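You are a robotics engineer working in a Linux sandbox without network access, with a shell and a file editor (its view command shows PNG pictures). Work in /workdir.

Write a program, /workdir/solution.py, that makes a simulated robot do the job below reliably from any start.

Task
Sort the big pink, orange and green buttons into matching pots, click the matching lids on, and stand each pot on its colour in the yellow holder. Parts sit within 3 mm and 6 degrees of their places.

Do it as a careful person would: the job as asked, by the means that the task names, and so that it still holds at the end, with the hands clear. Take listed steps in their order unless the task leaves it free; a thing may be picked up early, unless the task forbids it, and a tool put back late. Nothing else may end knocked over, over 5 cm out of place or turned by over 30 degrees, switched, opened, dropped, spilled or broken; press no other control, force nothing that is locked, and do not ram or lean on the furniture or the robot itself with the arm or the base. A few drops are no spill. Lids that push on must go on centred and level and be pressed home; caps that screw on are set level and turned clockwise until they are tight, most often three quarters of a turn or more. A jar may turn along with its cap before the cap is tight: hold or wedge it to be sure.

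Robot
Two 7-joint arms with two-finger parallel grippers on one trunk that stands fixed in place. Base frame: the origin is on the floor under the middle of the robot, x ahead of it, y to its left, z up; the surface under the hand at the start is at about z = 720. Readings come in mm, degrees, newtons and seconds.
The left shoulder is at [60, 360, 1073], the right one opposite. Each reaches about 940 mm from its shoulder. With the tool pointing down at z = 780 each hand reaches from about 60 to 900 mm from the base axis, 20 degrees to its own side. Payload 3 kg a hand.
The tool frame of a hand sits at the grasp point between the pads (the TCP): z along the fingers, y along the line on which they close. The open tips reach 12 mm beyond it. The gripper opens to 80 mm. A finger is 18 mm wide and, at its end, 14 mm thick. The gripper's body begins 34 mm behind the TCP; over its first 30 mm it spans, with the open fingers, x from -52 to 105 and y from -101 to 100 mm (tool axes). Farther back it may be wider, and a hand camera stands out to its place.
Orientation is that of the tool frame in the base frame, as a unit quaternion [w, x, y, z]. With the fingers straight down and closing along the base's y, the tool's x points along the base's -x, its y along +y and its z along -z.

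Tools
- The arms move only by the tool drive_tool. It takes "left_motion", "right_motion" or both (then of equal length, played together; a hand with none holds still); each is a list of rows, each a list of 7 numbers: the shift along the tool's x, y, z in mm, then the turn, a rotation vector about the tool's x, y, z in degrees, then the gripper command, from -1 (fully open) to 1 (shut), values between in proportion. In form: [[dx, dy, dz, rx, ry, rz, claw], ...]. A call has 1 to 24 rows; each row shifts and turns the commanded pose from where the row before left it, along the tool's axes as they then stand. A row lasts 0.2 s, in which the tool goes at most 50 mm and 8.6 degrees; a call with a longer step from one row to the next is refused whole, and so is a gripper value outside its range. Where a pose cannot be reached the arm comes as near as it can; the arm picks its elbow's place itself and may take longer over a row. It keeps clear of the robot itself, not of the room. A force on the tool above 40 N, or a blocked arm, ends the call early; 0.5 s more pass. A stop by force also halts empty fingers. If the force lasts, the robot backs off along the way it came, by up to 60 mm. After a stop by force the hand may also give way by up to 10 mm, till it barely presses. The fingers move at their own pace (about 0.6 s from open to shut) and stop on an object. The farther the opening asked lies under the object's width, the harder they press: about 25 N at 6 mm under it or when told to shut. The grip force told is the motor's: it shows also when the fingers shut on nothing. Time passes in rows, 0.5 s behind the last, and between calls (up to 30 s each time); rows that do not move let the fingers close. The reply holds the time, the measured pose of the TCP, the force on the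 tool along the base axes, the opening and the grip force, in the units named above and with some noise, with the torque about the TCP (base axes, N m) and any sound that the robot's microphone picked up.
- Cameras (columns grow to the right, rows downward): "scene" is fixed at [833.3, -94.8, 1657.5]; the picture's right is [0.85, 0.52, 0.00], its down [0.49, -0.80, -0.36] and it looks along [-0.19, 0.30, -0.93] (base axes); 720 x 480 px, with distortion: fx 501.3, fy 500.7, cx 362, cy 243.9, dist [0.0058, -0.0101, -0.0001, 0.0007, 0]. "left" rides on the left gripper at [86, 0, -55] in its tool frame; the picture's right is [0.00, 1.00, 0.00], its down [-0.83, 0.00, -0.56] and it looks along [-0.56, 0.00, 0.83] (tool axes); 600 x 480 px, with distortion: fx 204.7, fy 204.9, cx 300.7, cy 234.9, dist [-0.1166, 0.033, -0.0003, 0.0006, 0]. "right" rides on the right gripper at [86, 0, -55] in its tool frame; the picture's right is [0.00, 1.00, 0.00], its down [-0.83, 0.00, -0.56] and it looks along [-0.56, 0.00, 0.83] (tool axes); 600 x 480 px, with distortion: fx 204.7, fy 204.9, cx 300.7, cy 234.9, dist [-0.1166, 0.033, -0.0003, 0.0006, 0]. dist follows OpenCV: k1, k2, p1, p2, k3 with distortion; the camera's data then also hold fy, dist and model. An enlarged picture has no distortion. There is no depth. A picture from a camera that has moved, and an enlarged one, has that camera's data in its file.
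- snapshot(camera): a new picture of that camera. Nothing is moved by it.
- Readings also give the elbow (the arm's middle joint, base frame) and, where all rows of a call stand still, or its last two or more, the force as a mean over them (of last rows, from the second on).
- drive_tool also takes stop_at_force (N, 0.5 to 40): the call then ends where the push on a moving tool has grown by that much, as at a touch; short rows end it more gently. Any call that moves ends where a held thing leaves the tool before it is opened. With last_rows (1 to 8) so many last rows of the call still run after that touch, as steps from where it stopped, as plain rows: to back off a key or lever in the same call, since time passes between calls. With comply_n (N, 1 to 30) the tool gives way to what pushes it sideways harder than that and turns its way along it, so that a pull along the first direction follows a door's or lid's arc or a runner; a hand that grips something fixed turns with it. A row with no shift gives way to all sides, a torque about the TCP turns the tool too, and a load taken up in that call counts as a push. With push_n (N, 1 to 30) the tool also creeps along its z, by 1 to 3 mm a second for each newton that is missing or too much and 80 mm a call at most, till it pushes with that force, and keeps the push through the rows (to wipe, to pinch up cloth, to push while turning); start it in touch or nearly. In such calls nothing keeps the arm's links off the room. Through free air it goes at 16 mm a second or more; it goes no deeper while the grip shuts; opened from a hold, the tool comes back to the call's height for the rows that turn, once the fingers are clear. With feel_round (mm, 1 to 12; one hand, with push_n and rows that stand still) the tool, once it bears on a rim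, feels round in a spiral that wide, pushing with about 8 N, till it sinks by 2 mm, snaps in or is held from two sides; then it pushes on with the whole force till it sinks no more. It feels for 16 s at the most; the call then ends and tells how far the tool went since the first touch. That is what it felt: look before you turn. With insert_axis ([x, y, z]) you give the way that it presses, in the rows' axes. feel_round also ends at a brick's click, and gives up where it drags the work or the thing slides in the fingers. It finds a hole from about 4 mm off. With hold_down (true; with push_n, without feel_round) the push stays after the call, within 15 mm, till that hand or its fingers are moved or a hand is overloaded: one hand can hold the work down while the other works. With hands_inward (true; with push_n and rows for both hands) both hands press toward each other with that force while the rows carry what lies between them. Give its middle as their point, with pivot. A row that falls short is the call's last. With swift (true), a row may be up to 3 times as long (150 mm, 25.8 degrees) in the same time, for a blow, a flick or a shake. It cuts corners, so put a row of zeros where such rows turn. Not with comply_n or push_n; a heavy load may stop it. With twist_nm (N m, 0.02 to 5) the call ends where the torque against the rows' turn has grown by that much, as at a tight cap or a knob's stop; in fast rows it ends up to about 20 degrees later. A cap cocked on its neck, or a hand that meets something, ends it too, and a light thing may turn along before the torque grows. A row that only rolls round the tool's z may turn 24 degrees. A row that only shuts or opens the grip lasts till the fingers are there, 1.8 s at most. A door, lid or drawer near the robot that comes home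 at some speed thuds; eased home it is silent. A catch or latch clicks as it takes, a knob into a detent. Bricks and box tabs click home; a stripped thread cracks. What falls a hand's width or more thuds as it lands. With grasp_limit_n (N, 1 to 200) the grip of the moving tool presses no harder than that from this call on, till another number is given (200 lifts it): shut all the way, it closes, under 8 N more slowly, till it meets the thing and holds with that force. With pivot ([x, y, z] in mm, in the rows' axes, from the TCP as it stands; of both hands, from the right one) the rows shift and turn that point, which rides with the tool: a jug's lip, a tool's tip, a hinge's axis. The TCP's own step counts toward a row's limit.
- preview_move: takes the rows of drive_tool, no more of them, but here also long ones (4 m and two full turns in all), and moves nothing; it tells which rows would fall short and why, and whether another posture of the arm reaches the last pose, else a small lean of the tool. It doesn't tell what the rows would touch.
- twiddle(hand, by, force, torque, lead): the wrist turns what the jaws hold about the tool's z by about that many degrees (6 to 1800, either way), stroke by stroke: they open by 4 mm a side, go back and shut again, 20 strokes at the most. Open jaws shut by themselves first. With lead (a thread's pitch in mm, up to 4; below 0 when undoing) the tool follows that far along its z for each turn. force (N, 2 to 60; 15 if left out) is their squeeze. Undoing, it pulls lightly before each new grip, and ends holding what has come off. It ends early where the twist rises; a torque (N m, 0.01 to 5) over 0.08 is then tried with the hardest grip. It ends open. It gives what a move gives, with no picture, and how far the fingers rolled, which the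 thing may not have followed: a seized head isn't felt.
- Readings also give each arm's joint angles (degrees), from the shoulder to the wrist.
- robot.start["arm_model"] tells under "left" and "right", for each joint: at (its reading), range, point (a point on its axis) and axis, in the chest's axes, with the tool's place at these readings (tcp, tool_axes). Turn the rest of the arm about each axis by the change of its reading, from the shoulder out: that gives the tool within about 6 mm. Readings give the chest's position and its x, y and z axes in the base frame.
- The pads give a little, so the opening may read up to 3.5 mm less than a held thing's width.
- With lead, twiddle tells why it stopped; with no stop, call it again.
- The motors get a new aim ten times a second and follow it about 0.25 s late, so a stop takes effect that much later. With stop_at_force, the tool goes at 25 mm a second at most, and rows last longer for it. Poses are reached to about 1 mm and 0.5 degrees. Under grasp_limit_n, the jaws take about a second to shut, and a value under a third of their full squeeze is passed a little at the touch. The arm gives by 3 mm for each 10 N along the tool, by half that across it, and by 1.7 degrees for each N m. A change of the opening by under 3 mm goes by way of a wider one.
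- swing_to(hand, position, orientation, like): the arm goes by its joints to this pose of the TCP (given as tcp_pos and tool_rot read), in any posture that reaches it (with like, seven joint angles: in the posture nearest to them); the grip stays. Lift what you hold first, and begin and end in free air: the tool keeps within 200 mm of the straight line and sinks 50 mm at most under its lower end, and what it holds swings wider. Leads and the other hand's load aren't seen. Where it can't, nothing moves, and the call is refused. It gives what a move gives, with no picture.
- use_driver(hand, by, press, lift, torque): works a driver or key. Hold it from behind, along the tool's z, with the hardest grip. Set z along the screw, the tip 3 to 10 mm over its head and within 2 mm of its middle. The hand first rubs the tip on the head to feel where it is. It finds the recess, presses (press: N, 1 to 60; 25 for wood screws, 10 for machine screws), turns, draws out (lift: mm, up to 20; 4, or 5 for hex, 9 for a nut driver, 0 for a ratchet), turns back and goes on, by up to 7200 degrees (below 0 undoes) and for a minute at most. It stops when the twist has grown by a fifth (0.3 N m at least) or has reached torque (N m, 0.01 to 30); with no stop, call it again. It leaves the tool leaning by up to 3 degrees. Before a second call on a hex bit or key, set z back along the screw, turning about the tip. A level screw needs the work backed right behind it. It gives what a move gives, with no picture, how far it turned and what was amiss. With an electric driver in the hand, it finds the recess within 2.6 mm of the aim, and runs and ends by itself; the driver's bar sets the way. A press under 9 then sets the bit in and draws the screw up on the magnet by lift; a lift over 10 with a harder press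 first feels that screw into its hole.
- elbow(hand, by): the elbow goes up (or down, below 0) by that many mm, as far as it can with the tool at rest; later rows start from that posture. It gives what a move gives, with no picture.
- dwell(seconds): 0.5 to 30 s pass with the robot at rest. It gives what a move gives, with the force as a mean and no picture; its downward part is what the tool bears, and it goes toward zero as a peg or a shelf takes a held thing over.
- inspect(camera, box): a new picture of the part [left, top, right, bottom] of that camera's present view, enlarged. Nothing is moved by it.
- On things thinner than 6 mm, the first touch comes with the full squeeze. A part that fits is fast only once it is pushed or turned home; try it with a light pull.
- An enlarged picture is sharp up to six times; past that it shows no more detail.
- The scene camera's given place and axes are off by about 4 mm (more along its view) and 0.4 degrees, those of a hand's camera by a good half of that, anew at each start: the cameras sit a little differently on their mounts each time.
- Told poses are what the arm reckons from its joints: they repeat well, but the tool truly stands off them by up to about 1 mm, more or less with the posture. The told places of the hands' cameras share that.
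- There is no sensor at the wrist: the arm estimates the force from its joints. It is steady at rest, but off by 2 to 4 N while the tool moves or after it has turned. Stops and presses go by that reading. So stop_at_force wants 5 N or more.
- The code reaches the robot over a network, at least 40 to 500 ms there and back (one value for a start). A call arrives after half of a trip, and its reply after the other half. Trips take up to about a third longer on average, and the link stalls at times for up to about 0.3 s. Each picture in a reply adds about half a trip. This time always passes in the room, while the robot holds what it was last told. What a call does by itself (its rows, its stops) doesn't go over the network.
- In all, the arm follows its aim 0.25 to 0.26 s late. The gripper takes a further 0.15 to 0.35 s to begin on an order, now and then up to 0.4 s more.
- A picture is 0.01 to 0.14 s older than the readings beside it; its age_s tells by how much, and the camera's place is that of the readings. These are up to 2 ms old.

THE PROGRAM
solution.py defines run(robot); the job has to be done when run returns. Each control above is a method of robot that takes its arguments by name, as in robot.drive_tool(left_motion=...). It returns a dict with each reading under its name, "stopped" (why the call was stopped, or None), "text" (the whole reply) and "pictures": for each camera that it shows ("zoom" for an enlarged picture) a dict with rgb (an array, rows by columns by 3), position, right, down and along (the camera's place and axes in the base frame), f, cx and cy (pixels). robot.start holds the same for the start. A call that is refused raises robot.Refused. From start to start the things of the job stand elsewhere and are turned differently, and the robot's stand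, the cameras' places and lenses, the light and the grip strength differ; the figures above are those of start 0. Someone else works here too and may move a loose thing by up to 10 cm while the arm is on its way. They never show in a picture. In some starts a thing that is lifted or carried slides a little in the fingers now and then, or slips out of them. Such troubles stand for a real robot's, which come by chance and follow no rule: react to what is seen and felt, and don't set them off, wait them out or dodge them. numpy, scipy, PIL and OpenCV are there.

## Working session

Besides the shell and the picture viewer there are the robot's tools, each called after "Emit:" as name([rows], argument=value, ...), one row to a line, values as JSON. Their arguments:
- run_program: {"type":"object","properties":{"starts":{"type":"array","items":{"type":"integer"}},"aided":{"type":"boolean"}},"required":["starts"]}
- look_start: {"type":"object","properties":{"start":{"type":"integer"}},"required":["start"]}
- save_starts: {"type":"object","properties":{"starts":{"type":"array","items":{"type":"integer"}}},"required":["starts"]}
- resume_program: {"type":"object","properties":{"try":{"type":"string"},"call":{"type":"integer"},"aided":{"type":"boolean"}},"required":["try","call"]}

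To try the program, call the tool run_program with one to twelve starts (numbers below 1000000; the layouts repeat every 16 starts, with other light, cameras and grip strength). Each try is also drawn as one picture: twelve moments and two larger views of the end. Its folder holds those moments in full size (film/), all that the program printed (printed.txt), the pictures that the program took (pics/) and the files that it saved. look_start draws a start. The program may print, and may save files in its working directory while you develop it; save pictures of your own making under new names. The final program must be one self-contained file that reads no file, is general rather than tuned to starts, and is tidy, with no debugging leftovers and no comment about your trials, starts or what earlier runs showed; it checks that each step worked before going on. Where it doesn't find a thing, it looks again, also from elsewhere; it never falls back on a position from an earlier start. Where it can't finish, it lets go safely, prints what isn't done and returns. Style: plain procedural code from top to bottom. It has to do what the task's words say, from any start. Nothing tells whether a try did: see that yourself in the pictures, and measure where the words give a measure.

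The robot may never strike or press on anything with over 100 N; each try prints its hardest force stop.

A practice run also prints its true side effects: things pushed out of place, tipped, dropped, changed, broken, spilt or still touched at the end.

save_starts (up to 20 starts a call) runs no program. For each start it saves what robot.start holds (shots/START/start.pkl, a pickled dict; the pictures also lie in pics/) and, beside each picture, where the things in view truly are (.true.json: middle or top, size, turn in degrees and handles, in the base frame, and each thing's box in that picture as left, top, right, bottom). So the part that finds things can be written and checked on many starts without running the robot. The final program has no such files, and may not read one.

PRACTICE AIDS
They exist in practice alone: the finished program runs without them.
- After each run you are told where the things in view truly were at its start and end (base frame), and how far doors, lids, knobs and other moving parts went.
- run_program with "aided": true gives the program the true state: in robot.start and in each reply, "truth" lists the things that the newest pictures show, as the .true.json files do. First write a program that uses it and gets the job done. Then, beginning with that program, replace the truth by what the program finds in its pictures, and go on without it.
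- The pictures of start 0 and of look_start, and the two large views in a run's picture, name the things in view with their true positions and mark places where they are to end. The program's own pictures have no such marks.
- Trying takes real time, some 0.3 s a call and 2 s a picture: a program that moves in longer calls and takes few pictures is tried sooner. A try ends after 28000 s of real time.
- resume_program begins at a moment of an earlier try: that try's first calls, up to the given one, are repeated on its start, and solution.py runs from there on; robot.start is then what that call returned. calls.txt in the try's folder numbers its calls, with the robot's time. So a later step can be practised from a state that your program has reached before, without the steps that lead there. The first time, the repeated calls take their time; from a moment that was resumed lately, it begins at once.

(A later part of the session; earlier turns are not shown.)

```bash
cd /workdir && cat src/b_motion.py && cat src/z_debug.py && cat tmp/ed.py
```

```text
# ---------------------------------------------------------------- moving the arms
# An aim is the place of the TCP, the heading (the way that the hand's camera faces) and the lean
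# of the fingertips toward that heading. Leaning outward lengthens an arm's reach.

SHOULDER = {hand: np.array([60.0, 360.0 * SIDE[hand], 1073.0]) for hand in HANDS}
UPPER_ARM, FOREARM, ARM_SPAN = 327.0, 393.0, 714.0
WRIST_BEHIND, WRIST_ASIDE = 207.0, 88.0
TIP = 12.0
SAFE_Z = TABLE + TALL + 24
ROW_TIME = 0.2


def tool_turn(aims):
    aims = np.asarray(aims)
    return Rotation.from_euler("ZY", np.stack([aims[..., 3], 180 - aims[..., 4]], -1), degrees=True)


def bearing(hand, places):
    out = np.asarray(places)[..., :2] - SHOULDER[hand][:2]
    return np.degrees(np.arctan2(out[..., 1], out[..., 0]))


def stretch(hand, aims):
    """How far the wrist is from the shoulder at these aims."""
    axis = tool_turn(aims).apply([0, 0, 1])
    out = aims[..., :3] - WRIST_BEHIND * axis - SHOULDER[hand]
    return np.hypot((out * axis).sum(-1), np.linalg.norm(np.cross(out, axis), axis=-1) - WRIST_ASIDE)


def wrist_bend(hand, aims):
    """By how many degrees the wrist is bent down at these aims; near none it would flip over."""
    axis, span = tool_turn(aims).apply([0, 0, 1]), np.minimum(stretch(hand, aims), ARM_SPAN)
    out = aims[..., :3] - WRIST_BEHIND * axis - SHOULDER[hand]
    lean = np.arctan2((axis[..., :2] * unit(out[..., :2])).sum(-1), -axis[..., 2])
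    slope = np.arcsin((out[..., 2] - WRIST_ASIDE * np.sin(lean)) / span)
    elbow = np.arccos((span ** 2 + FOREARM ** 2 - UPPER_ARM ** 2) / (2 * span * FOREARM))
    return 78 + np.degrees(slope - elbow - lean)


def within_reach(hand, aim):
    aim = np.array(aim, float)
    while stretch(hand, aim) > ARM_SPAN + 2:
        aim[:2] -= unit(aim[:2] - SHOULDER[hand][:2])
    return aim


def at_height(aim, z):
    return np.array([aim[0], aim[1], z, aim[3], aim[4]])


def measured(world, hand):
    w, x, y, z = world["reply"][hand + "_tool_rot"]
    return np.array(world["reply"][hand + "_tcp_pos"], float), Rotation.from_quat([x, y, z, w])


def height_of(world, hand):
    return world["reply"][hand + "_tcp_pos"][2]


def aim_of(world, hand):
    """The commanded pose as an aim, its heading counted the way the wrist has come."""
    at, (x, y, z) = world[hand]["at"], world[hand]["turn"].as_matrix().T
    ahead = bearing(hand, at)
    twist = ((np.degrees(np.arctan2(-y[0], y[1])) - ahead) * SIDE[hand] + 225) % 360 - 225
    return np.array([*at, ahead + twist * SIDE[hand], np.degrees(np.arctan2(-x[2], -z[2]))])


def miss(world, hand):
    """How far the tool is from its commanded pose, in mm and in degrees."""
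    at, turn = measured(world, hand)
    return np.linalg.norm(at - world[hand]["at"]), np.degrees((turn.inv() * world[hand]["turn"]).magnitude())


def resume_from_reading(world, hand):
    world[hand]["at"], world[hand]["turn"] = measured(world, hand)


def drive(world, steps, **options):
    """One call: each hand makes its steps (shift and turn) with its present opening."""
    motions = {hand + "_motion": [[*map(float, step), 1 - world[hand]["opening"] / 40] for step in steps[hand]]
               for hand in steps}
    world["reply"] = world["robot"].drive_tool(**motions, **options)
    world["heard"] += str(world["reply"].get("heard", ""))
    return not world["reply"]["stopped"]


def follow(world, paths, **options):
    """Drive the hands through their lists of aims, one to a row; False if they stop or fall short."""
    count = max(len(path) for path in paths.values())
    for first in range(0, count, 24):
        steps = {hand: [] for hand in paths}
        for hand, path in paths.items():
            arm = world[hand]
            for aim in (path + path[-1:] * (count - len(path)))[first:first + 24]:
                back, turn = arm["turn"].inv(), tool_turn(aim)
                steps[hand].append([*back.apply(aim[:3] - arm["at"]), *(back * turn).as_rotvec(degrees=True)])
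                arm["at"], arm["turn"] = aim[:3], turn
        if not drive(world, steps, **options) or max(max(miss(world, hand)) for hand in paths) > 5:
            for hand in paths:
                resume_from_reading(world, hand)
            return False
    return True


def path_to(world, hand, goals, speed):
    path = [aim_of(world, hand)]
    for goal in goals:
        change = goal - path[-1]
        rows = max(1, np.linalg.norm(change[:3]) / (speed * ROW_TIME), np.hypot(*change[3:]) / 7.2)
        path += list(np.linspace(path[-1], goal, int(np.ceil(rows)) + 1)[1:])
    return [within_reach(hand, aim) for aim in path[1:]]


def move(world, hand, *goals, speed=200, **options):
    """Go through these aims in straight lines and come to rest."""
    path = path_to(world, hand, goals, speed)
    return follow(world, {hand: path + path[-1:]}, **options)


def settle(world, hand, within):
    """Take up most of what the tool stands off its commanded pose."""
    arm, aim = world[hand], aim_of(world, hand)
    for _ in range(2):
        shift, turn = miss(world, hand)
        if shift > within or turn > 0.6:
            resume_from_reading(world, hand)
            arm["at"] = 0.6 * arm["at"] + 0.4 * aim[:3]
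            move(world, hand, aim)


def descend(world, hand, z, force, speed=20):
    """Go straight down to z, the last of the way slowly; False if the push grows by that force before."""
    aim = aim_of(world, hand)
    path = path_to(world, hand, [at_height(aim, min(z + 4, aim[2]))], speed)
    path += [at_height(aim, min(z + above, aim[2])) for above in (2.7, 1.6, 0.7, 0)]
    if follow(world, {hand: path}, stop_at_force=force):
        return True
    if "row's line" in world["reply"]["text"]:
        world[hand].update(at=np.array([*aim[:2], world[hand]["at"][2]]), turn=tool_turn(aim))
    return False


def set_opening(world, hand, opening):
    world[hand]["opening"] = opening
    drive(world, {hand: [np.zeros(6)]})


def rise(world, hand, z=SAFE_Z):
    aim = aim_of(world, hand)
    return aim[2] > z - 1 or move(world, hand, at_height(aim, min(aim[2] + 6, z)), at_height(aim, z), speed=100)


def park(world, hand):
    """Take a hand out of the way; an arm that has wound itself up gets its first posture back."""
    aim, place = aim_of(world, hand), np.array([500, 420 * SIDE[hand], TABLE + 200])
    if gap(aim, place) < 20:
        return
    rise(world, hand, SAFE_Z + 30)
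    arrived = move(world, hand, np.array([*place, aim[3] - bearing(hand, aim) + bearing(hand, place), 0]))
    if not arrived or abs(world["reply"][hand + "_joint angles"][4]) > 100:
        x, y, z, w = tool_turn([*place, 0, 0]).as_quat()
        world["reply"] = world["robot"].swing_to(hand=hand, position=place.tolist(), orientation=[w, x, y, z],
                                                 like=list(world["robot"].start[hand + "_joint angles"]))
        resume_from_reading(world, hand)


def holding(world, hand):
    thing = world[hand]["held"]
    return thing is not None and -5 < world["reply"][hand + "_gripper_width"] - 2 * RADIUS[thing["kind"]] < 2


def note_grip(world, hand, pose):
    """Keep where the held thing sits in the tool's frame."""
    at, turn = measured(world, hand)
    world[hand]["foot"] = turn.inv().apply(pose[:3] - at)
    world[hand]["axis"] = turn.inv().apply(placed(np.array([0, 0, 1.0]), pose) - pose[:3])


def held_pose(arm, at, turn):
    axis = turn.apply(arm["axis"])
    tilt = unit(np.cross([0, 0, 1], axis)) * np.degrees(np.arccos(np.clip(axis[2], -1, 1)))
    return np.array([*(at + turn.apply(arm["foot"])), *tilt[:2]])


# ---------------------------------------------------------------- looking

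FINGER_ROW = 285


def shell(kind, pose, spare=0.0):
    """Points round the foot and the top of a thing."""
    angles = np.linspace(0, 2 * np.pi, 24, endpoint=False)
    ring = (RADIUS[kind] + spare) * np.stack([np.cos(angles), np.sin(angles), 0 * angles], 1)
    return placed(np.vstack([ring, ring + [0, 0, HEIGHT[kind]]]), pose)


def camera_at(world, hand, at, turn):
    """The data of a hand's camera for this pose of the tool."""
    lens = world[hand]["lens"]
    return remount({**lens, "eye": at + turn.apply(lens["eye"]), "axes": turn.apply(lens["axes"])}, world["mounts"][hand])


def wide_picture(world, hand):
    pic = prepare(world["robot"].snapshot(camera=hand)["pictures"][hand], hand)
    pic["usable"][FINGER_ROW:] = 0
    return remount(pic, world["mounts"][hand])


def close_picture(world, hand, points):
    """An enlarged picture that shows these points."""
    pixels = project(camera_at(world, hand, *measured(world, hand)), points)
    size = world[hand]["lens"]["size"]
    half = size * np.clip((np.ptp(pixels, axis=0) / size).max(), 0.25, 0.9) / 2
    middle = np.clip((pixels.min(0) + pixels.max(0)) / 2, half, size - half)
    box = np.rint([*(middle - half), *(middle + half)]).astype(int).tolist()
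    return remount(prepare(world["robot"].inspect(camera=hand, box=box)["pictures"]["zoom"], hand), world["mounts"][hand])


def viewpoint(world, hand, aim, thing, slants=(30, 90)):
    """The aim nearest to this one from which a thing shows well, past the fingers and what they hold."""
    arm, turn = world[hand], tool_turn(aim)
    camera = camera_at(world, hand, aim[:3], turn)
    shifts = np.array(list(itertools.product(range(-80, 81, 8), range(-80, 81, 8), range(0, 61, 10))), float)
    points = shell(thing["kind"], thing["pose"], 4)
    if thing["kind"] == "pot":
        points = placed(outline(camera, "pot", thing["pose"])[0] * 1.15, thing["pose"])
        points = np.vstack([points, thing["pose"][:3] + [0, 0, HEIGHT["pot"]]])
    free = np.ones(arm["lens"]["size"][::-1], np.float32)
    free[FINGER_ROW:] = 0
    if arm["held"]:
        hidden = project(camera, shell(arm["held"]["kind"], held_pose(arm, aim[:3], turn), 2))
        cv2.fillConvexPoly(free, cv2.convexHull(hidden.astype(np.int32)), 0)
    cost = np.linalg.norm(shifts * [1, 1, 1.5], axis=1)
    cost += 3000 * (1 - sample(free, project(camera, points - shifts[:, None]))).mean(1)
    cost += 50 * np.maximum(stretch(hand, aim + np.pad(shifts, ((0, 0), (0, 2)))) - ARM_SPAN, 0)
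    if thing["kind"] != "hole":
        seen = slant(camera, thing["pose"][:3] - shifts)
        cost += 20 * np.abs(seen - np.clip(seen, *slants))
    return aim + np.pad(shifts[cost.argmin()], (0, 2))


def locate(pic, thing):
    """Bring a thing's place up to date from a close picture; False if it is not about where it was."""
    pose = fit([pic], thing["kind"], thing["colour"], thing["pose"], reaches=(7, 5, 3, 1.5, 1))
    if not match(pic, thing["kind"], thing["colour"], pose) > 0.6:
        return False
    thing["pose"] = pose
    return True


def select(world, kind, colour=None):
    return [t for t in world["things"] if t["kind"] == kind and colour in (None, t["colour"])]


def sweep(world):
    """Pictures of the whole work place from both hands; each sweep stands a little elsewhere."""
    shift = (0, 1, -1)[world["sweeps"] % 3]
    world["sweeps"] += 1
    pics = []
    for hand in HANDS:
        park(world, hand)
    for x, twist, ys in ((580, 0, (380, 220, 60)), (680, -90, (0, 160, 320)), (760, -180, (380, 220, 60))):
        for pair in zip(ys, ys[::-1]):
            aims = {hand: np.array([x + 10 * shift, y * SIDE[hand] + 25 * shift, TABLE + 170 + 12 * shift,
                                    twist * SIDE[hand], 0]) for hand, y in zip(HANDS, pair)}
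            paths = {hand: path_to(world, hand, [aims[hand]], 220) for hand in HANDS}
            follow(world, {hand: path + path[-1:] for hand, path in paths.items()})
            pics += [wide_picture(world, hand) for hand in HANDS]
    return pics


def survey(world):
    """Find everything anew; False if the holder is not seen."""
    pics = sweep(world)
    if not world["things"]:
        mounts = calibrate(pics, find_things(pics, 3) + find_holes(pics, 3))
        pics = [remount(pic, mounts[pic["hand"]]) for pic in pics]
        world["mounts"] = {hand: world["mounts"][hand] + mounts[hand] for hand in HANDS}
    holes, things = find_holes(pics), find_things(pics)
    if not holes:
        return False
    stood = [examine(pics, "stood", hole["colour"], hole["pose"], 1.2) for hole in holes]
    stood = [pot for pot, hole in zip(stood, holes) if pot["score"] > 0.5 and np.linalg.norm(pot["pose"] - hole["pose"]) < 4]
    vessels = stood + [t for t in things if t["kind"] == "pot"]
    things = [t for t in things if not any(v is not t and v["colour"] == t["colour"] and gap(v["pose"], t["pose"]) < 12 for v in vessels)]
    world["things"] = things + stood + holes
    world["clutter"], world["tray"] = map_clutter(pics, world["things"])
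    world["places"] += [thing["pose"][:2] for thing in world["things"]]
    hull = cv2.convexHull(np.rint((np.array(world["places"]) - CORNER) / CELL).astype(np.int32)[:, ::-1].copy())
    world["table"] = cv2.fillConvexPoly(np.zeros(GRID.shape[:2], np.uint8), hull, 1)
    return True


# ---- development only
import pickle, traceback, time as _time
np.set_printoptions(precision=1, suppress=True, linewidth=250)
_L = {'f': None, 'truth': [], 'n': 0, 'depth': 0, 't': 0}
def _log(*a):
    print('  ' * _L['depth'], *a, file=_L['f'], flush=True)
class _Proxy:
    def __init__(s, r): s.r = r; s.start = r.start
    def __getattr__(s, name):
        def call(**kw):
            out = getattr(s.r, name)(**kw); _L['n'] += 1
            if out.get('pictures'):
                _L['truth'] = out.get('truth', []); _L['pic'] = _L['n']; _L.setdefault('seen', []).extend(_L['truth'])
            if name == 'swing_to': _log('FAIL swing', kw)
            if name == 'drive_tool':
                _L['t'] = out['time']
                hs = [h for h in HANDS if h + '_motion' in kw]
                if len(hs) == 1 or out['stopped']:
                    h = hs[0]
                    extra = [l for l in out['text'].split('\n') if not l.startswith(('left', 'right', 'chest', 'time', 'stops so'))]
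                    _log('.', _L['n'], out['time'], h, len(kw[h + '_motion']), {k: v for k, v in kw.items() if 'motion' not in k and 'axis' not in k} or '', out[h + '_tcp_pos'], 'F', out[h + '_ft_force'], 'w', out[h + '_gripper_width'], out[h + '_finger_force'], 'J', np.round(out[h + '_joint angles']).astype(int), *extra)
            return out
        return call
def _name(t): return '%s %s %s' % (t['colour'], t['kind'], t['pose'])
def _true(kind, pose):
    key = {'button': 'coat button', 'lid': 'pot lid', 'hole': 'pot holder'}.get(kind, 'button pot')
    mid = placed(np.array([0, 0, HEIGHT['pot' if key == 'button pot' else kind] / 2]), pose)
    ts = [t for t in _L['truth'] if t['name'] == key]
    if not ts: return ''
    t = min(ts, key=lambda t: np.linalg.norm(t['centre'] - mid))
    return 'err %s tilt %s' % (mid - t['centre'], t['tilt'])
def _wrap(name, before=None, after=None):
    f = globals().get(name)
    if f is None: return
    def g(*a, **k):
        if before: _log(name, '#%d' % _L['n'], before(*a, **k))
        _L['depth'] += bool(before)
        try: r = f(*a, **k)
        finally: _L['depth'] -= bool(before)
        if after: _log('FAIL' if r is False else '=', name, '#%d' % _L['n'], after(r, *a, **k))
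        return r
    globals()[name] = g
def _surveyed(r, w, *a):
    _L['truth'] = _L.pop('seen', [])
    if 'clutter' in w:
        im = cv2.applyColorMap((w['clutter'] * 5.5).astype(np.uint8), cv2.COLORMAP_TURBO)
        for t in w['things']: cv2.circle(im, tuple(((t['pose'][:2] - CORNER) / CELL)[::-1].astype(int).tolist()), int(RADIUS[t['kind']] / CELL), (255, 255, 255))
        cv2.imwrite('map%d.png' % w['sweeps'], im)
    odd = {(t['name'], tuple(t['centre']), t['tilt']) for t in _L['truth'] if t['tilt'] > 2}
    return ' '.join('%s:%d' % (k, len(select(w, k))) for k in RADIUS) + ' mounts %s' % w['mounts'] + ' tilted %s' % odd + ''.join('\n      . %s %.2f %s' % (_name(t), t['score'], _true(t['kind'], t['pose'])) for t in w['things'])
def _potted(r, w, h, aim, pot):
    return [(t['name'][-3:], (np.array(t['centre']) - pot['pose'][:3]).round().astype(int).tolist(), t['tilt']) for t in _L['truth'] if gap(t['centre'], pot['pose']) < 25]
def _presurvey(w, *a):
    _L['seen'] = []; return 't=%s' % _L['t']
def _pretransfer(w, a, b=None):
    pickle.dump({k: v for k, v in w.items() if k not in ('robot', 'reply')}, open('world%d.pkl' % _L['n'], 'wb'))
    return 't=%s %s -> %s' % (_L['t'], _name(a), b and _name(b))
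_wrap('survey', _presurvey, _surveyed)
_wrap('transfer', _pretransfer, lambda r, *a: '')
_wrap('plan', None, lambda r, *a: r and '%s direct=%s merit %.1f room %s take %s put %s' % (r['hand'], r['direct'], r['merit'], np.array(r['room']), r['take'], r['put']))
_wrap('locate', None, lambda r, pic, t, *a: '%s %.2f %s' % (_name(t), match(pic, t['kind'], t['colour'], t['pose']), _true(t['kind'], t['pose'])))
def _grip(r, w, h, pic):
    p = held_pose(w[h], *measured(w, h)); t = w[h]['held']
    return 'foot %s pose %s %.2f %s' % (w[h]['foot'], p, match(pic, t['kind'], t['colour'], p, 0.7), _true(t['kind'], p))
_wrap('check_grip', lambda w, h, pic: 'prior %s' % _true(w[h]['held']['kind'], held_pose(w[h], *measured(w, h))), _grip)
_wrap('count_in', None, lambda r, *a: r)
for _n in ('pick', 'carry', 'set_down', 'slide_free', 'put_back', 'press_home'): _wrap(_n, None, lambda r, *a, **k: '')
for _k, _f in list(FINISH.items()):
    _wrap(_f.__name__, lambda w, h, aim, t: aim, _potted); FINISH[_k] = globals()[_f.__name__]
_run = run
def run(robot):
    _L['f'] = open('log.txt', 'w'); t = _time.time()
    try: _run(_Proxy(robot))
    except Exception: _log('FAIL crash', traceback.format_exc()); raise
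    _log('real', _time.time() - t)
import re
A,B,C,Z=('/workdir/src/'+n+'.py' for n in ('a_vision','b_motion','c_task','z_debug'))
def sub(path, *pairs):
    s=open(path).read()
    for a,b in zip(pairs[::2],pairs[1::2]):
        assert s.count(a)==1,(path,a,s.count(a))
        s=s.replace(a,b)
    open(path,'w').write(s)
def setfn(path,name,new):
    s=open(path).read()
    m=re.search(r'^def %s\(.*?(?=\n\n\n|\n*\Z)'%name,s,re.S|re.M)
    assert m,name
    s=s[:m.start()]+new.strip('\n')+s[m.end()+(0 if new else 3):]
    open(path,'w').write(s)
```

```bash
cd /workdir && cat src/c_task.py
```

```text
# ---------------------------------------------------------------- planning

LEANS = (0, 8, -8, 15, -15, -22, -29, -36)
# How far above a thing's foot the fingertips end, and how wide they open round it.
GRIP_HEIGHT = {"button": 1.9, "lid": 2.2, "closed": 21.0}
OPENING = {"button": 37.0, "lid": 60.0, "closed": 60.0}
# How far above the foot of its pot or hole a thing's foot is let go.
SEAT = {"button": 32.5, "lid": 24.0, "closed": HOLE_FLOOR}
ENOUGH_ROOM = 1.5


def underside(opening):
    """Points on the underside of the hand in the tool's frame: fingers, body, bracket and camera."""
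    finger = list(itertools.product(np.linspace(-9, 9, 5), opening / 2 + np.linspace(0, 15, 4), (TIP, -5)))
    finger += [(x, opening / 2 + y, z) for x in (-10, 0, 10) for y, z in ((20, -13), (26, -23))]
    rest = list(itertools.product((-17, 0, 17), np.linspace(-101, 101, 17), [-34]))
    rest += [(x, y, z) for y in (-18, 0, 18) for x, z in ((-53, -42), (-35, -42), (70, -52), (87, -40), (105, -52))]
    return np.vstack([finger, np.multiply(finger, [1, -1, 1]), rest])


def distance_from(mask):
    """Each cell's distance from the masked ones; below 0 inside them."""
    mask = mask.astype(np.uint8)
    return CELL * (cv2.distanceTransform(1 - mask, cv2.DIST_L2, 0) - cv2.distanceTransform(mask, cv2.DIST_L2, 0) - 0.5)


def room_maps(world, *ignored):
    """For each height that something has, the distance from all that is at least so high."""
    heights = TABLE + world["clutter"]
    for thing in world["things"]:
        if not any(thing is other for other in ignored):
            under = gap(GRID, thing["pose"]) < RADIUS[thing["kind"]] + 1
            heights[under] = np.maximum(heights[under], np.ceil(shell(thing["kind"], thing["pose"])[:, 2].max()))
    return [(z, distance_from(heights >= z)) for z in np.unique(heights) if z > TABLE]


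def room(maps, aims, opening):
    """How far the hand stays from everything when it comes straight down to each of these aims."""
    points = underside(opening) @ tool_turn(aims).as_matrix().transpose(0, 2, 1) + aims[:, None, :3]
    least = np.where(points[..., 2] < TABLE, -50.0, 50.0)
    for z, distance in maps:
        low = points[..., 2] < z + 1.5
        least[low] = np.minimum(least[low], lookup(distance, points[low]))
    return least.min(1)


def stances(world, maps, hand, thing, foot, lean):
    """The aims within reach for holding a thing with its foot there: (merit, room, aim) each."""
    z = foot[2] + GRIP_HEIGHT[thing["kind"]] + TIP * np.cos(np.radians(lean)) + 9 * abs(np.sin(np.radians(lean)))
    aims = np.array([[*foot[:2], z, bearing(hand, foot) + twist * SIDE[hand], lean] for twist in range(-192, 97, 6)])
    aims = aims[(stretch(hand, aims) < ARM_SPAN) & (wrist_bend(hand, aims) > 9)]
    if not len(aims):
        return []
    rooms = room(maps, aims, OPENING[thing["kind"]])
    merits = np.minimum(rooms, 8) + 0.1 * np.minimum(rooms, 20) - 30 * (rooms < ENOUGH_ROOM)
    merits -= 0.12 * abs(lean) + 0.25 * np.maximum(stretch(hand, aims) - ARM_SPAN + 16, 0)
    for failed in world[hand]["failed"]:
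        merits -= 4 * (gap(aims, failed) < 15) * (np.abs(aims[:, 3] - failed[3]) < 25)
    return sorted(zip(merits, rooms, aims), key=lambda stance: -stance[0])


def best_carry(world, maps, thing, start, end):
    """The best hand and aims for taking a thing from one place to another; None if no hand reaches both."""
    best = None
    for hand, lean in itertools.product(HANDS, LEANS):
        heading = aim_of(world, hand)[3]
        takes = stances(world, maps, hand, thing, start, lean)
        puts = takes and stances(world, maps, hand, thing, end, lean)
        for take, put in itertools.product(takes, puts):
            merit = take[0] + put[0] - 0.004 * abs(take[2][3] - heading) - 0.01 * abs(take[2][3] - put[2][3])
            if best is None or merit > best["merit"]:
                best = {"merit": merit, "hand": hand, "take": take[2], "put": put[2], "room": (take[1], put[1]), "end": end}
    return best


def floor_under(world, place):
    return TABLE + TRAY_FLOOR * (lookup(world["tray"], [place], 0)[0] < 0)


def free_spots(world, maps, thing, between):
    """Level places with room for a thing, the roomiest and least out of the way between two places first."""
    spare = np.minimum(maps[0][1], -distance_from(world["table"]) + 25) - RADIUS[thing["kind"]]
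    worth = np.minimum(spare, 28) - 0.03 * (gap(GRID, between[0]) + gap(GRID, between[1]))
    worth -= 0.2 * np.maximum(np.maximum(gap(GRID, SHOULDER["left"]), gap(GRID, SHOULDER["right"])) - 765, 0)
    worth[spare < 8] = -np.inf
    spots = []
    while len(spots) < 6 and np.isfinite(worth.max()):
        cell = np.unravel_index(worth.argmax(), worth.shape)
        spots.append(np.array([*GRID[cell], floor_under(world, GRID[cell])]))
        worth[gap(GRID, GRID[cell]) < 35] = -np.inf
    return spots


def plan(world, thing, target):
    """How to carry a thing to its target or, if no one grip does for both ends, to a free spot on the way.

    None if the fingers have no room to take it.
    """
    maps = room_maps(world, thing, target)
    start, end = thing["pose"][:3], target["pose"][:3] + [0, 0, SEAT[thing["kind"]]]
    direct = best_carry(world, maps, thing, start, end)
    options = [(direct["merit"], {**direct, "direct": True})] if direct else []
    if not direct or direct["merit"] < 6:
        for i, spot in enumerate(free_spots(world, room_maps(world, thing), thing, (start, end))):
            first, second = best_carry(world, maps, thing, start, spot), best_carry(world, maps, thing, spot, end)
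            if first and second:
                options.append((first["merit"] + second["merit"] - 25 - 0.3 * i, {**first, "direct": False}))
    options = [option for option in options if option[1]["room"][0] >= ENOUGH_ROOM]
    return max(options, key=lambda option: option[0])[1] if options else None


def detour(world, thing, start, end):
    """A place to go by, so that a carried thing passes over the table and not over open pots or the holder."""
    risk = 1 + 10.0 * (distance_from(world["table"]) > 0) + 4 * (outside_holder(world["things"], GRID) < 15)
    for pot in select(world, "pot"):
        risk += 10 * (pot["colour"] != thing["colour"]) * np.clip((55 - gap(GRID, pot["pose"])) / 15, 0, 1)
    vias = np.vstack([GRID[::10, ::10].reshape(-1, 2), (start[:2] + end[:2]) / 2])
    shares = np.linspace(0, 1, 40)[:, None, None]
    cost = sum(lookup(risk, p[:2] + shares * (vias - p[:2])).mean(0) * gap(vias, p) for p in (start, end))
    via = vias[cost.argmin()]
    share = gap(via, start) / (gap(via, start) + gap(via, end) + 1e-9)
    return np.array([*via, *(start + share * (end - start))[2:]])


# ---------------------------------------------------------------- handling

def look_at(world, hand, thing, aim, slants=(30, 90)):
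    """A close picture of a thing, taken from near this aim; None if the hand does not get there."""
    if move(world, hand, viewpoint(world, hand, at_height(aim, SAFE_Z), thing, slants)):
        return close_picture(world, hand, shell(thing["kind"], thing["pose"], 12))
    return None


def confirm(world, hand, thing, aim):
    pic = look_at(world, hand, thing, aim)
    return pic is not None and locate(pic, thing)


def approach(world, hand, thing, aim, opening):
    """Look at a thing from close by and stop over it, at the aim moved along with what was seen."""
    park(world, HANDS[1 - HANDS.index(hand)])
    rise(world, hand)
    world[hand]["opening"] = opening
    before = thing["pose"]
    if not confirm(world, hand, thing, aim):
        return False
    if not move(world, hand, at_height(aim + np.pad((thing["pose"] - before)[:2], (0, 3)), SAFE_Z - 5), speed=100):
        return False
    settle(world, hand, 1.2)
    return True


def pick(world, hand, thing, aim):
    if not approach(world, hand, thing, aim, OPENING[thing["kind"]]):
        return False
    if not descend(world, hand, aim[2], 7):
        if height_of(world, hand) > aim[2] + 2.5:
            return False
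        rise(world, hand, height_of(world, hand) + 1.2)
    set_opening(world, hand, 0)
    world[hand]["held"] = thing
    note_grip(world, hand, thing["pose"])
    world[hand]["foot"][1] = 0
    if holding(world, hand) and thing["kind"] == "closed" and thing["colour"] not in world["clicked"]:
        press_home(world, hand, aim[2])
    return holding(world, hand)


def press_home(world, hand, z):
    """Press the held lid down on its pot; True if it is heard to click."""
    world["heard"] = ""
    descend(world, hand, z - 15, 18, speed=5)
    if "snap" in world["heard"]:
        world["clicked"].add(world[hand]["held"]["colour"])
    ease_off(world, hand)
    return "snap" in world["heard"]


def ease_off(world, hand):
    """Stop pushing down, so that the hand stays where it is when it lets go."""
    rise(world, hand, height_of(world, hand))


def let_go(world, hand):
    """Open the fingers, if they are on something, and take the hand up."""
    if world[hand]["held"]:
        ease_off(world, hand)
        set_opening(world, hand, OPENING[world[hand]["held"]["kind"]])
        world[hand]["held"] = None
    rise(world, hand)


def carry(world, hand, aim, target):
    """Lift the held thing over all else and bring it to an aim, or to where it lets the target be seen."""
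    thing = world[hand]["held"]
    z = SAFE_Z + GRIP_HEIGHT[thing["kind"]] - 2
    if not (rise(world, hand, z) and holding(world, hand)):
        return False
    goal = viewpoint(world, hand, at_height(aim, z), target) if target else at_height(aim, z)
    return move(world, hand, detour(world, thing, aim_of(world, hand), goal), goal, speed=130) and holding(world, hand)


def check_grip(world, hand, pic):
    """See how the held thing sits by now; it has sunk or tipped only where that fits clearly better."""
    kind, colour = world[hand]["held"]["kind"], world[hand]["held"]["colour"]
    poses = [fit([pic], kind, colour, held_pose(world[hand], *measured(world, hand)), reaches=(7, 5, 3, 2, 1))]
    poses += [fit([pic], kind, colour, poses[0], range(count), (5, 3, 2, 1, 1)) for count in (3, 5)]
    scores = [match(pic, kind, colour, pose, 0.6) - 0.08 * i - 0.02 * np.linalg.norm((pose - poses[0])[:3])
              for i, pose in enumerate(poses)]
    pose = poses[np.nan_to_num(scores).argmax()]
    if not match(pic, kind, colour, pose) > 0.6:
        return False
    note_grip(world, hand, pose)
    return True


def aim_to_place(world, hand, foot):
    """The aim that brings the held thing there, level."""
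    arm, aim = world[hand], aim_of(world, hand)
    level = np.degrees(np.arctan2(-arm["axis"][0], -arm["axis"][2]))
    if abs(level - aim[4]) > (6 if arm["held"]["kind"] == "button" else 2):
        aim[4] = level
    aim[:3] = foot - tool_turn(aim).apply(arm["foot"])
    return aim


def set_down(world, hand, aim):
    """Carry the held thing to an aim, lower it till it stands and let it go; False if it met something."""
    thing = world[hand]["held"]
    if not carry(world, hand, aim, None):
        return False
    settle(world, hand, 1.2)
    descend(world, hand, aim[2] + 0.7, 6)
    if not holding(world, hand) or height_of(world, hand) > aim[2] + 6:
        return False
    thing["pose"] = np.array([*aim[:2], floor_under(world, aim), 0, 0])
    let_go(world, hand)
    return True


def count_in(world, hand, pot):
    """Look into a pot, if need be from further sides, and count its buttons."""
    for aside in ((0, 0), (0, 45), (0, -45)):
        pic = look_at(world, hand, pot, aim_of(world, hand) + np.pad(aside, (0, 3)), (12, 24))
        count = stack_count(pic, pot) if pic else 0
        if count:
            return count
    return 0


def put_in_pot(world, hand, aim, pot):
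    button, before = world[hand]["held"], world["potted"][pot["colour"]]
    over_rim = pot["pose"][2] + HEIGHT["pot"] + 1.5 - tool_turn(aim).apply(underside(0))[:, 2].min()
    settle(world, hand, 1.5)
    descend(world, hand, max(aim[2], over_rim), 7)
    if not holding(world, hand):
        return False
    let_go(world, hand)
    world["things"] = [t for t in world["things"] if t is not button]
    world["potted"][pot["colour"]] = max(before, count_in(world, hand, pot))
    return world["potted"][pot["colour"]] > before


def click_on(world, hand, aim, pot):
    lid = world[hand]["held"]
    if not (descend(world, hand, aim[2] + 10, 7) and holding(world, hand)):
        return False
    settle(world, hand, 0.7)
    if not press_home(world, hand, aim[2]):
        return False
    let_go(world, hand)
    world["things"] = [t for t in world["things"] if t is not lid]
    pot["kind"] = "closed"
    return confirm(world, hand, pot, aim)


def stand_in(world, hand, aim, hole):
    pot = world[hand]["held"]
    if not (descend(world, hand, aim[2] - HOLE_FLOOR + HEIGHT["hole"] + 3, 7) and holding(world, hand)):
        return False
    settle(world, hand, 0.6)
    descend(world, hand, aim[2] - 2, 7, speed=6)
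    if height_of(world, hand) > aim[2] + 4:
        down = measured(world, hand)[1].inv().apply([0, 0, -1]).tolist()
        drive(world, {hand: [np.zeros(6)] * 12}, push_n=8, feel_round=3, insert_axis=down)
        resume_from_reading(world, hand)
    if height_of(world, hand) > aim[2] + 8:
        return False
    let_go(world, hand)
    pot.update(kind="stood", pose=hole["pose"])
    return confirm(world, hand, pot, aim)


FINISH = {"button": put_in_pot, "lid": click_on, "closed": stand_in}


def deliver(world, hand, target):
    """Look at the held thing and its target together, and put the one to the other."""
    kind = world[hand]["held"]["kind"]
    points = shell(kind, held_pose(world[hand], *measured(world, hand)), 8)
    pic = close_picture(world, hand, np.vstack([points, shell(target["kind"], target["pose"], 10)]))
    if not (check_grip(world, hand, pic) and locate(pic, target)):
        return False
    aim = aim_to_place(world, hand, target["pose"][:3] + [0, 0, SEAT[kind]])
    if not (move(world, hand, at_height(aim, aim[2] + 24), speed=100) and holding(world, hand)):
        return False
    return FINISH[kind](world, hand, aim, target)


def slide_free(world, thing):
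    """Draw a thing that the fingers cannot get round to a roomier place, with shut fingertips on its top."""
    maps, start = room_maps(world, thing), thing["pose"][:3]
    hand = min(HANDS, key=lambda h: gap(start, SHOULDER[h]))
    spare = np.minimum(maps[0][1], -distance_from(world["table"]) + RADIUS[thing["kind"]] + 5)
    ends = [start + [far * np.cos(a), far * np.sin(a), 0] for far in (15, 25, 40) for a in np.radians(range(0, 360, 15))]
    least = min(lookup(spare, [start])[0], RADIUS[thing["kind"]] + 2) - 2
    ends = [end for end in ends if lookup(spare, np.linspace(start, end, 10)).min() > least]
    ends = [(s[0] - 0.05 * gap(start, end), end) for end in ends for lean in (0, -22) for s in stances(world, maps, hand, thing, end, lean)[:1]]
    top = start + [0, 0, HEIGHT[thing["kind"]] - GRIP_HEIGHT[thing["kind"]]]
    aims = np.array([s[2] for lean in LEANS for s in stances(world, maps, hand, thing, top, lean)])
    if not ends or not len(aims):
        return False
    shift = np.pad(max(ends, key=lambda end: end[0])[1] - start, (0, 2))
    aims += 3 * unit(shift)
    rooms = np.minimum(room(maps, aims, 0), room(maps, aims + shift, 0))
    aim = aims[(np.minimum(rooms, 8) - 0.2 * np.abs(aims[:, 4])).argmax()]
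    if not (approach(world, hand, thing, aim, 0) and descend(world, hand, aim[2] + 3, 7)):
        return False
    if descend(world, hand, aim[2] - 4.5, 5, speed=5):
        return False
    step = np.pad(tool_turn(aim).inv().apply(shift[:3]) / 14, (0, 3))
    drive(world, {hand: [np.zeros(6)] * 3 + [step] * 14}, push_n=4)
    resume_from_reading(world, hand)
    thing["pose"] = thing["pose"] + shift
    return rise(world, hand)


def put_back(world, hand, taken):
    """Set the held thing down where it was taken or, if something is there by now, on a free spot."""
    thing = world[hand]["held"]
    if set_down(world, hand, taken) or not holding(world, hand):
        return
    maps = room_maps(world)
    aims = [stance[2] for spot in free_spots(world, maps, thing, (taken, taken))
            for stance in stances(world, maps, hand, thing, spot, taken[4])[:1]]
    if aims:
        set_down(world, hand, aims[0])


def transfer(world, thing, target):
    """Bring a thing one step nearer to its target; False if that did not go as planned."""
    route = plan(world, thing, target)
    if route is None:
        return slide_free(world, thing)
    hand = route["hand"]
    done = pick(world, hand, thing, route["take"])
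    if route["direct"]:
        done = done and carry(world, hand, route["put"], target) and deliver(world, hand, target)
    else:
        done = done and set_down(world, hand, route["put"])
    if not done:
        world[hand]["failed"] += [route["take"], route["put"]]
        if holding(world, hand):
            put_back(world, hand, route["take"])
        let_go(world, hand)
    return done


# ---------------------------------------------------------------- the job

STAGES = (("button", "pot"), ("lid", "pot"), ("closed", "hole"))


def begin(robot):
    world = {"robot": robot, "reply": robot.start, "heard": "", "sweeps": 0, "things": [], "places": [],
             "potted": dict.fromkeys(COLOURS, 0), "clicked": set(), "mounts": {hand: np.zeros(6) for hand in HANDS}}
    for hand in HANDS:
        at, turn = measured(world, hand)
        pic = prepare(robot.start["pictures"][hand], hand)
        lens = {"eye": turn.inv().apply(pic["eye"] - at), "axes": turn.inv().apply(pic["axes"]), "focal": pic["focal"],
                "centre": pic["centre"], "dist": pic["dist"], "size": np.array(pic["usable"].shape[::-1])}
        world[hand] = {"at": at, "turn": turn, "opening": 60.0, "held": None, "failed": [], "lens": lens}
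    return world


def jobs_of(world, stage):
    jobs = [(thing, target) for thing in select(world, stage[0]) for target in select(world, stage[1], thing["colour"])]
    return sorted(jobs, key=lambda job: gap(job[0]["pose"], job[1]["pose"]))


def run(robot):
    world = begin(robot)
    for _ in range(9):
        if not survey(world):
            continue
        stages = [stage for stage in STAGES if jobs_of(world, stage)]
        if not stages:
            break
        for _ in range(24):
            jobs = jobs_of(world, stages[0])
            if not (jobs and transfer(world, *jobs[0])):
                break
    for hand in HANDS:
        park(world, hand)
```

```bash
cd /workdir && ls runs | tr '\n' ' '; echo; cat tmp/sv.py; cat tmp/sum.sh; cat tmp/seg.sh; cat tmp/t7.py; cat tmp/t8.py; cat tmp/viz.py; cat tmp/mont.py; cat tmp/zp.py; nproc; free -g
```

```text
002_start0 003_start0 004_start0 005_start1 006_start18 006_start19 006_start23 006_start24 006_start26 006_start29 007_start1 008_start0 009_start1 009_start2 009_start3 009_start4 009_start5 009_start6 009_start7 009_start8 010_start10 010_start11 010_start12 010_start13 010_start14 010_start15 010_start18 010_start20 010_start23 010_start9 
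import sys,re,glob,cv2,json,pickle,numpy as np
sys.path[:0]=['/workdir/tmp','/workdir/src']
import whole as V
from t7 import loadpic
def surveys(d):
    log=open(d+'/log.txt').read()
    ends=[int(n) for n in re.findall(r'(?:=|FAIL) survey #(\d+)',log)]
    calls=[int(l.split()[0]) for l in open(d+'/calls.txt') if 'snapshot' in l]
    fs=sorted([f for f in glob.glob(d+'/pics/*t.png') if '/000_' not in f],key=lambda f:int(re.findall(r'/(\d+)_\w+.png',f)[0]))
    calls=calls[len(calls)-len(fs):]
    return {e:[f for c,f in zip(calls,fs) if c<=e][-18:] for e in ends}
def load(d,n):
    mounts=pickle.load(open(sorted(glob.glob(d+'/world*.pkl'))[0],'rb'))['mounts']
    pics=[loadpic(f,re.findall(r'_(left|right).png',f)[0],mounts) for f in surveys(d)[n]]
    for p in pics: p['usable'][285:]=0
    return pics
for d in "$@"; do echo "== $d"; grep -E 'FAIL|= survey|^ real|thud|left the' $d/log.txt | grep -v 'FAIL transfer' | sed -E 's/mounts \{[^}]*\}//; s/J \[[^]]*\]//' | cut -c1-${W:-200}; done
# seg.sh dir from to
awk -v a=$2 -v b=$3 '{n=-1; if (match($0,/#[0-9]+/)) n=substr($0,RSTART+1,RLENGTH-1)+0; else if (match($0,/^ *\. [0-9]+ /)) {split($0,p," "); n=p[2]+0}; if (n>=a && n<=b) print}' $1/log.txt | sed -E "s/mounts \{[^}]*\}//; s/\{'stop_at_force': ([0-9]+)\}/S\1/; s/the force on the tool changed by as much as was asked.*/force/" | cut -c1-${W:-250}
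import sys,re,glob,cv2,json,itertools,numpy as np,pickle
sys.path[:0]=['/workdir/tmp','/workdir/src']
import whole as V
from scipy import ndimage
from zp import zooms
np.set_printoptions(precision=2,suppress=True,linewidth=200)
def loadpic(f,hand,mounts):
    raw=json.load(open(f[:-4]+'.json')); raw['rgb']=cv2.imread(f)[...,::-1]
    return V.remount(V.prepare(raw,hand),mounts[hand])
def top_button(pic,pot):
    grid=np.stack(np.meshgrid(*[np.arange(-20,20,0.2)]*2,indexing='ij'),-1)
    plane=np.dstack([grid,np.full(grid.shape[:2],18.0)])+pot[:3]
    light=np.log(V.sample(pic['rgb'],V.project(pic,plane)).max(2)+0.05)
    spots=cv2.GaussianBlur(np.min([cv2.morphologyEx(light,cv2.MORPH_BLACKHAT,k.astype(np.uint8)) for k in (np.ones((1,21)),np.ones((21,1)),np.eye(15),np.eye(15)[::-1])],axis=0),(0,0),3)
    peaks=np.argwhere((spots==ndimage.maximum_filter(spots,15))&(spots>0.04))
    peaks=sorted(peaks,key=lambda p:-spots[tuple(p)])[:10]
    pts=[]
    for p in peaks:
        w=np.maximum(spots-0.5*spots[tuple(p)],0)*(V.gap(grid,grid[tuple(p)])<2)
        pts.append((grid*w[...,None]).sum((0,1))/w.sum())
    best=(9,0,0)
    for q in itertools.combinations(range(len(pts)),4):
        d=np.sort([np.linalg.norm(pts[a]-pts[b]) for a,b in itertools.combinations(q,2)])/np.sqrt([1,1,1,1,2,2])
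        if 4.5<d.mean()<7 and d.std()<best[0]: best=(d.std(),d.mean(),min(spots[tuple(peaks[i])] for i in q))
    return best,len(pts)
if __name__=='__main__':
  R=[]
  for d in sorted(glob.glob('/workdir/runs/00[89]_start*')):
    z=zooms(d); log=open(d+'/log.txt').read()
    mounts=pickle.load(open(d+'/world27.pkl','rb'))['mounts']
    for m in re.finditer(r'= put_in_pot #(\d+) (.*)',log):
        n=int(m[1]); pre=log[:m.start()]
        pot=np.array(re.findall(r'= locate #\d+ \w+ pot \[([^]]*)\]',pre)[-1].split(),float); hand=re.findall(r'= plan #\d+ (\w+)',pre)[-1]
        pic=loadpic(z[n],hand,mounts); cnt=m[2].count('ton')
        (sd,side,weak),k=top_button(pic,pot)
        h=pic['eye'][2]-pot[2]; top=4+7.5*cnt-1
        R.append([cnt,sd,side*(h-top)/(h-18),weak,k,V.slant(pic,pot[:3]),h])
        if sd>0.12 or weak<0.1: print(d[-8:],n,np.array(R[-1]))
  R=np.array(R); G=R[R[:,1]<0.2]
  for c in (1,2,3): g=G[G[:,0]==c]; print(c,len(g),g[:,2].mean(),g[:,2].std(),g[:,2].min(),g[:,2].max())
  print(G.mean(0),G.min(0),G.max(0))
import sys,re,glob,cv2,json,itertools,numpy as np,pickle
sys.path[:0]=['/workdir/tmp','/workdir/src']
import whole as V
from zp import zooms
from t7 import loadpic
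from viz import tile
from mont import mont
def arr(s): return np.array(s.replace(',',' ').split(),float)
def cases(pat='/workdir/runs/00[89]_start*'):
  for d in sorted(glob.glob(pat)):
    z=zooms(d); log=open(d+'/log.txt').read()
    mounts=pickle.load(open(d+'/world27.pkl','rb'))['mounts']
    for m in re.finditer(r'check_grip #(\d+) foot .*pose \[([^]]*)\] \S+ err \[([^]]*)\] tilt (\d+)',log):
        n=int(m[1]); pre=log[:m.start()]
        col,kind,p=re.findall(r'= locate #\d+ (\w+) (\w+) \[([^]]*)\]',pre)[-1]; hand=re.findall(r'= plan #\d+ (\w+)',pre)[-1]
        pk=arr(re.findall(r'\[([^]]*)\] F .*\n *= pick',pre)[-1]); tcp=arr(re.findall(r'\[([^]]*)\] F ',pre)[-1])
        prior=arr(p); prior[:3]+=tcp-pk
        true=V.placed(np.array([0,0,V.HEIGHT['pot' if kind=='closed' else kind]/2]),arr(m[2]))-arr(m[3])
        yield d[-7:],n,kind,col,loadpic(z[n],hand,mounts),prior,true,int(m[4])
if __name__=='__main__':
  C=list(cases()); 
  for kind in ('button','lid','closed'):
    for name,steps in (('prior',[]),('xy',[((0,1),(7,5,3,2,1))]),('xy+tilt',[((0,1),(7,5,3)),((0,1,3,4),(3,2,1,1))]),('xyz',[((0,1),(7,5,3)),((0,1,2),(3,2,1,1))]),('all',[((0,1),(7,5,3)),(range(5),(3,2,1,1))])):
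        E=[];T=[]
        for d,n,k,col,pic,pose,true,tilt in C:
            if k!=kind: continue
            for free,re_ in steps: pose=V.fit([pic],k,col,pose,free,re_)
            e=V.placed(np.array([0,0,V.HEIGHT['pot' if k=='closed' else k]/2]),pose)-true
            f=V.unit((true-pic['eye'])[:2]); t=V.placed(np.array([0,0,57.3]),pose)-pose[:3]
            E.append([e[:2]@f,np.cross(f,e[:2]),e[2],t[:2]@f,np.cross(f,t[:2]),V.match(pic,k,col,pose,0.7),V.match(pic,k,col,pose)]); T.append((E[-1][5],tile(V,pic,k,col,pose,220,within=0.7)))
        E=np.array(E); print(kind,name,len(E),'mean',E.mean(0)[:5],'sd',E.std(0)[:5],'max',np.abs(E).max(0)[:5],np.sort(E[:,5])[:3],np.sort(E[:,6])[:3])
        if name=='xy': globals().setdefault('TT',[]).extend([t[1] for t in sorted(T,key=lambda t:t[0])[:6]])
  mont(TT,'/workdir/tmp/a.png',6,220,220)
import numpy as np, cv2
def tile(V,pic,kind,colour,pose,size=200,field=False,within=1.2):
    pts,px,n=V.outline(pic,kind,pose)
    c=(px.max(0)+px.min(0))/2; h=(px.max(0)-px.min(0)).max()*0.7; s=size/2/h
    M=np.array([[s,0,size/2-c[0]*s],[0,s,size/2-c[1]*s]])
    im=np.clip(pic['rgb']*170,0,255).astype(np.uint8)[...,::-1] if not field else np.dstack([(np.clip(pic['holder' if kind=='hole' else colour],0,1)*200).astype(np.uint8)]*3)
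    im=cv2.warpAffine(im,M,(size,size))
    e=V.trace(pic,kind,colour,pose,2*within)
    for q in px: cv2.circle(im,tuple(np.rint(M@[*q,1]).astype(int).tolist()),1,(255,255,0),-1)
    if e is not None:
        for q,cl in zip(e['found'],e['clear']): cv2.circle(im,tuple(np.rint(M@[*q,1]).astype(int).tolist()),1,(0,0,255) if cl else (255,0,0),-1)
    cv2.putText(im,'%.2f %d'%(V.match(pic,kind,colour,pose,within),V.slant(pic,pose[:3])),(2,12),0,0.45,(0,255,255),1)
    return im
import cv2,numpy as np,sys
def mont(files,out,cols=3,w=600,h=480):
    ims=[]
    for f in files:
        im=cv2.imread(f) if isinstance(f,str) else f
        s=min(w/im.shape[1],h/im.shape[0]); im=cv2.resize(im,None,fx=s,fy=s,interpolation=cv2.INTER_AREA)[:h,:w]
        o=np.zeros((h,w,3),np.uint8); o[:im.shape[0],:im.shape[1]]=im
        if isinstance(f,str): cv2.putText(o,f.split('/')[-1][:-4],(4,16),0,0.5,(0,0,255),1)
        ims.append(o)
    while len(ims)%cols: ims.append(np.zeros((h,w,3),np.uint8))
    cv2.imwrite(out,np.vstack([np.hstack(ims[i:i+cols]) for i in range(0,len(ims),cols)]))
if __name__=='__main__':
    c=int(sys.argv[1]); w=int(sys.argv[2]); mont(sys.argv[3:],'/workdir/tmp/a.png',c,w,w*4//5)
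import sys,glob,re
def zooms(d):
    calls=[int(l.split()[0]) for l in open(d+'/calls.txt') if 'inspect' in l]
    return dict(zip(calls,sorted(glob.glob(d+'/pics/*_zoom.png'),key=lambda f:int(re.findall(r'(\d+)_zoom',f)[0]))))
if __name__=='__main__':
    out=[]
    for a in sys.argv[1:]:
        if a.isdigit(): out.append(z[int(a)])
        else: z=zooms(a)
    print(' '.join(out))
2
               total        used        free      shared  buff/cache   available
Mem:               3           0           2           0           0           3
Swap:              0           0           0
```

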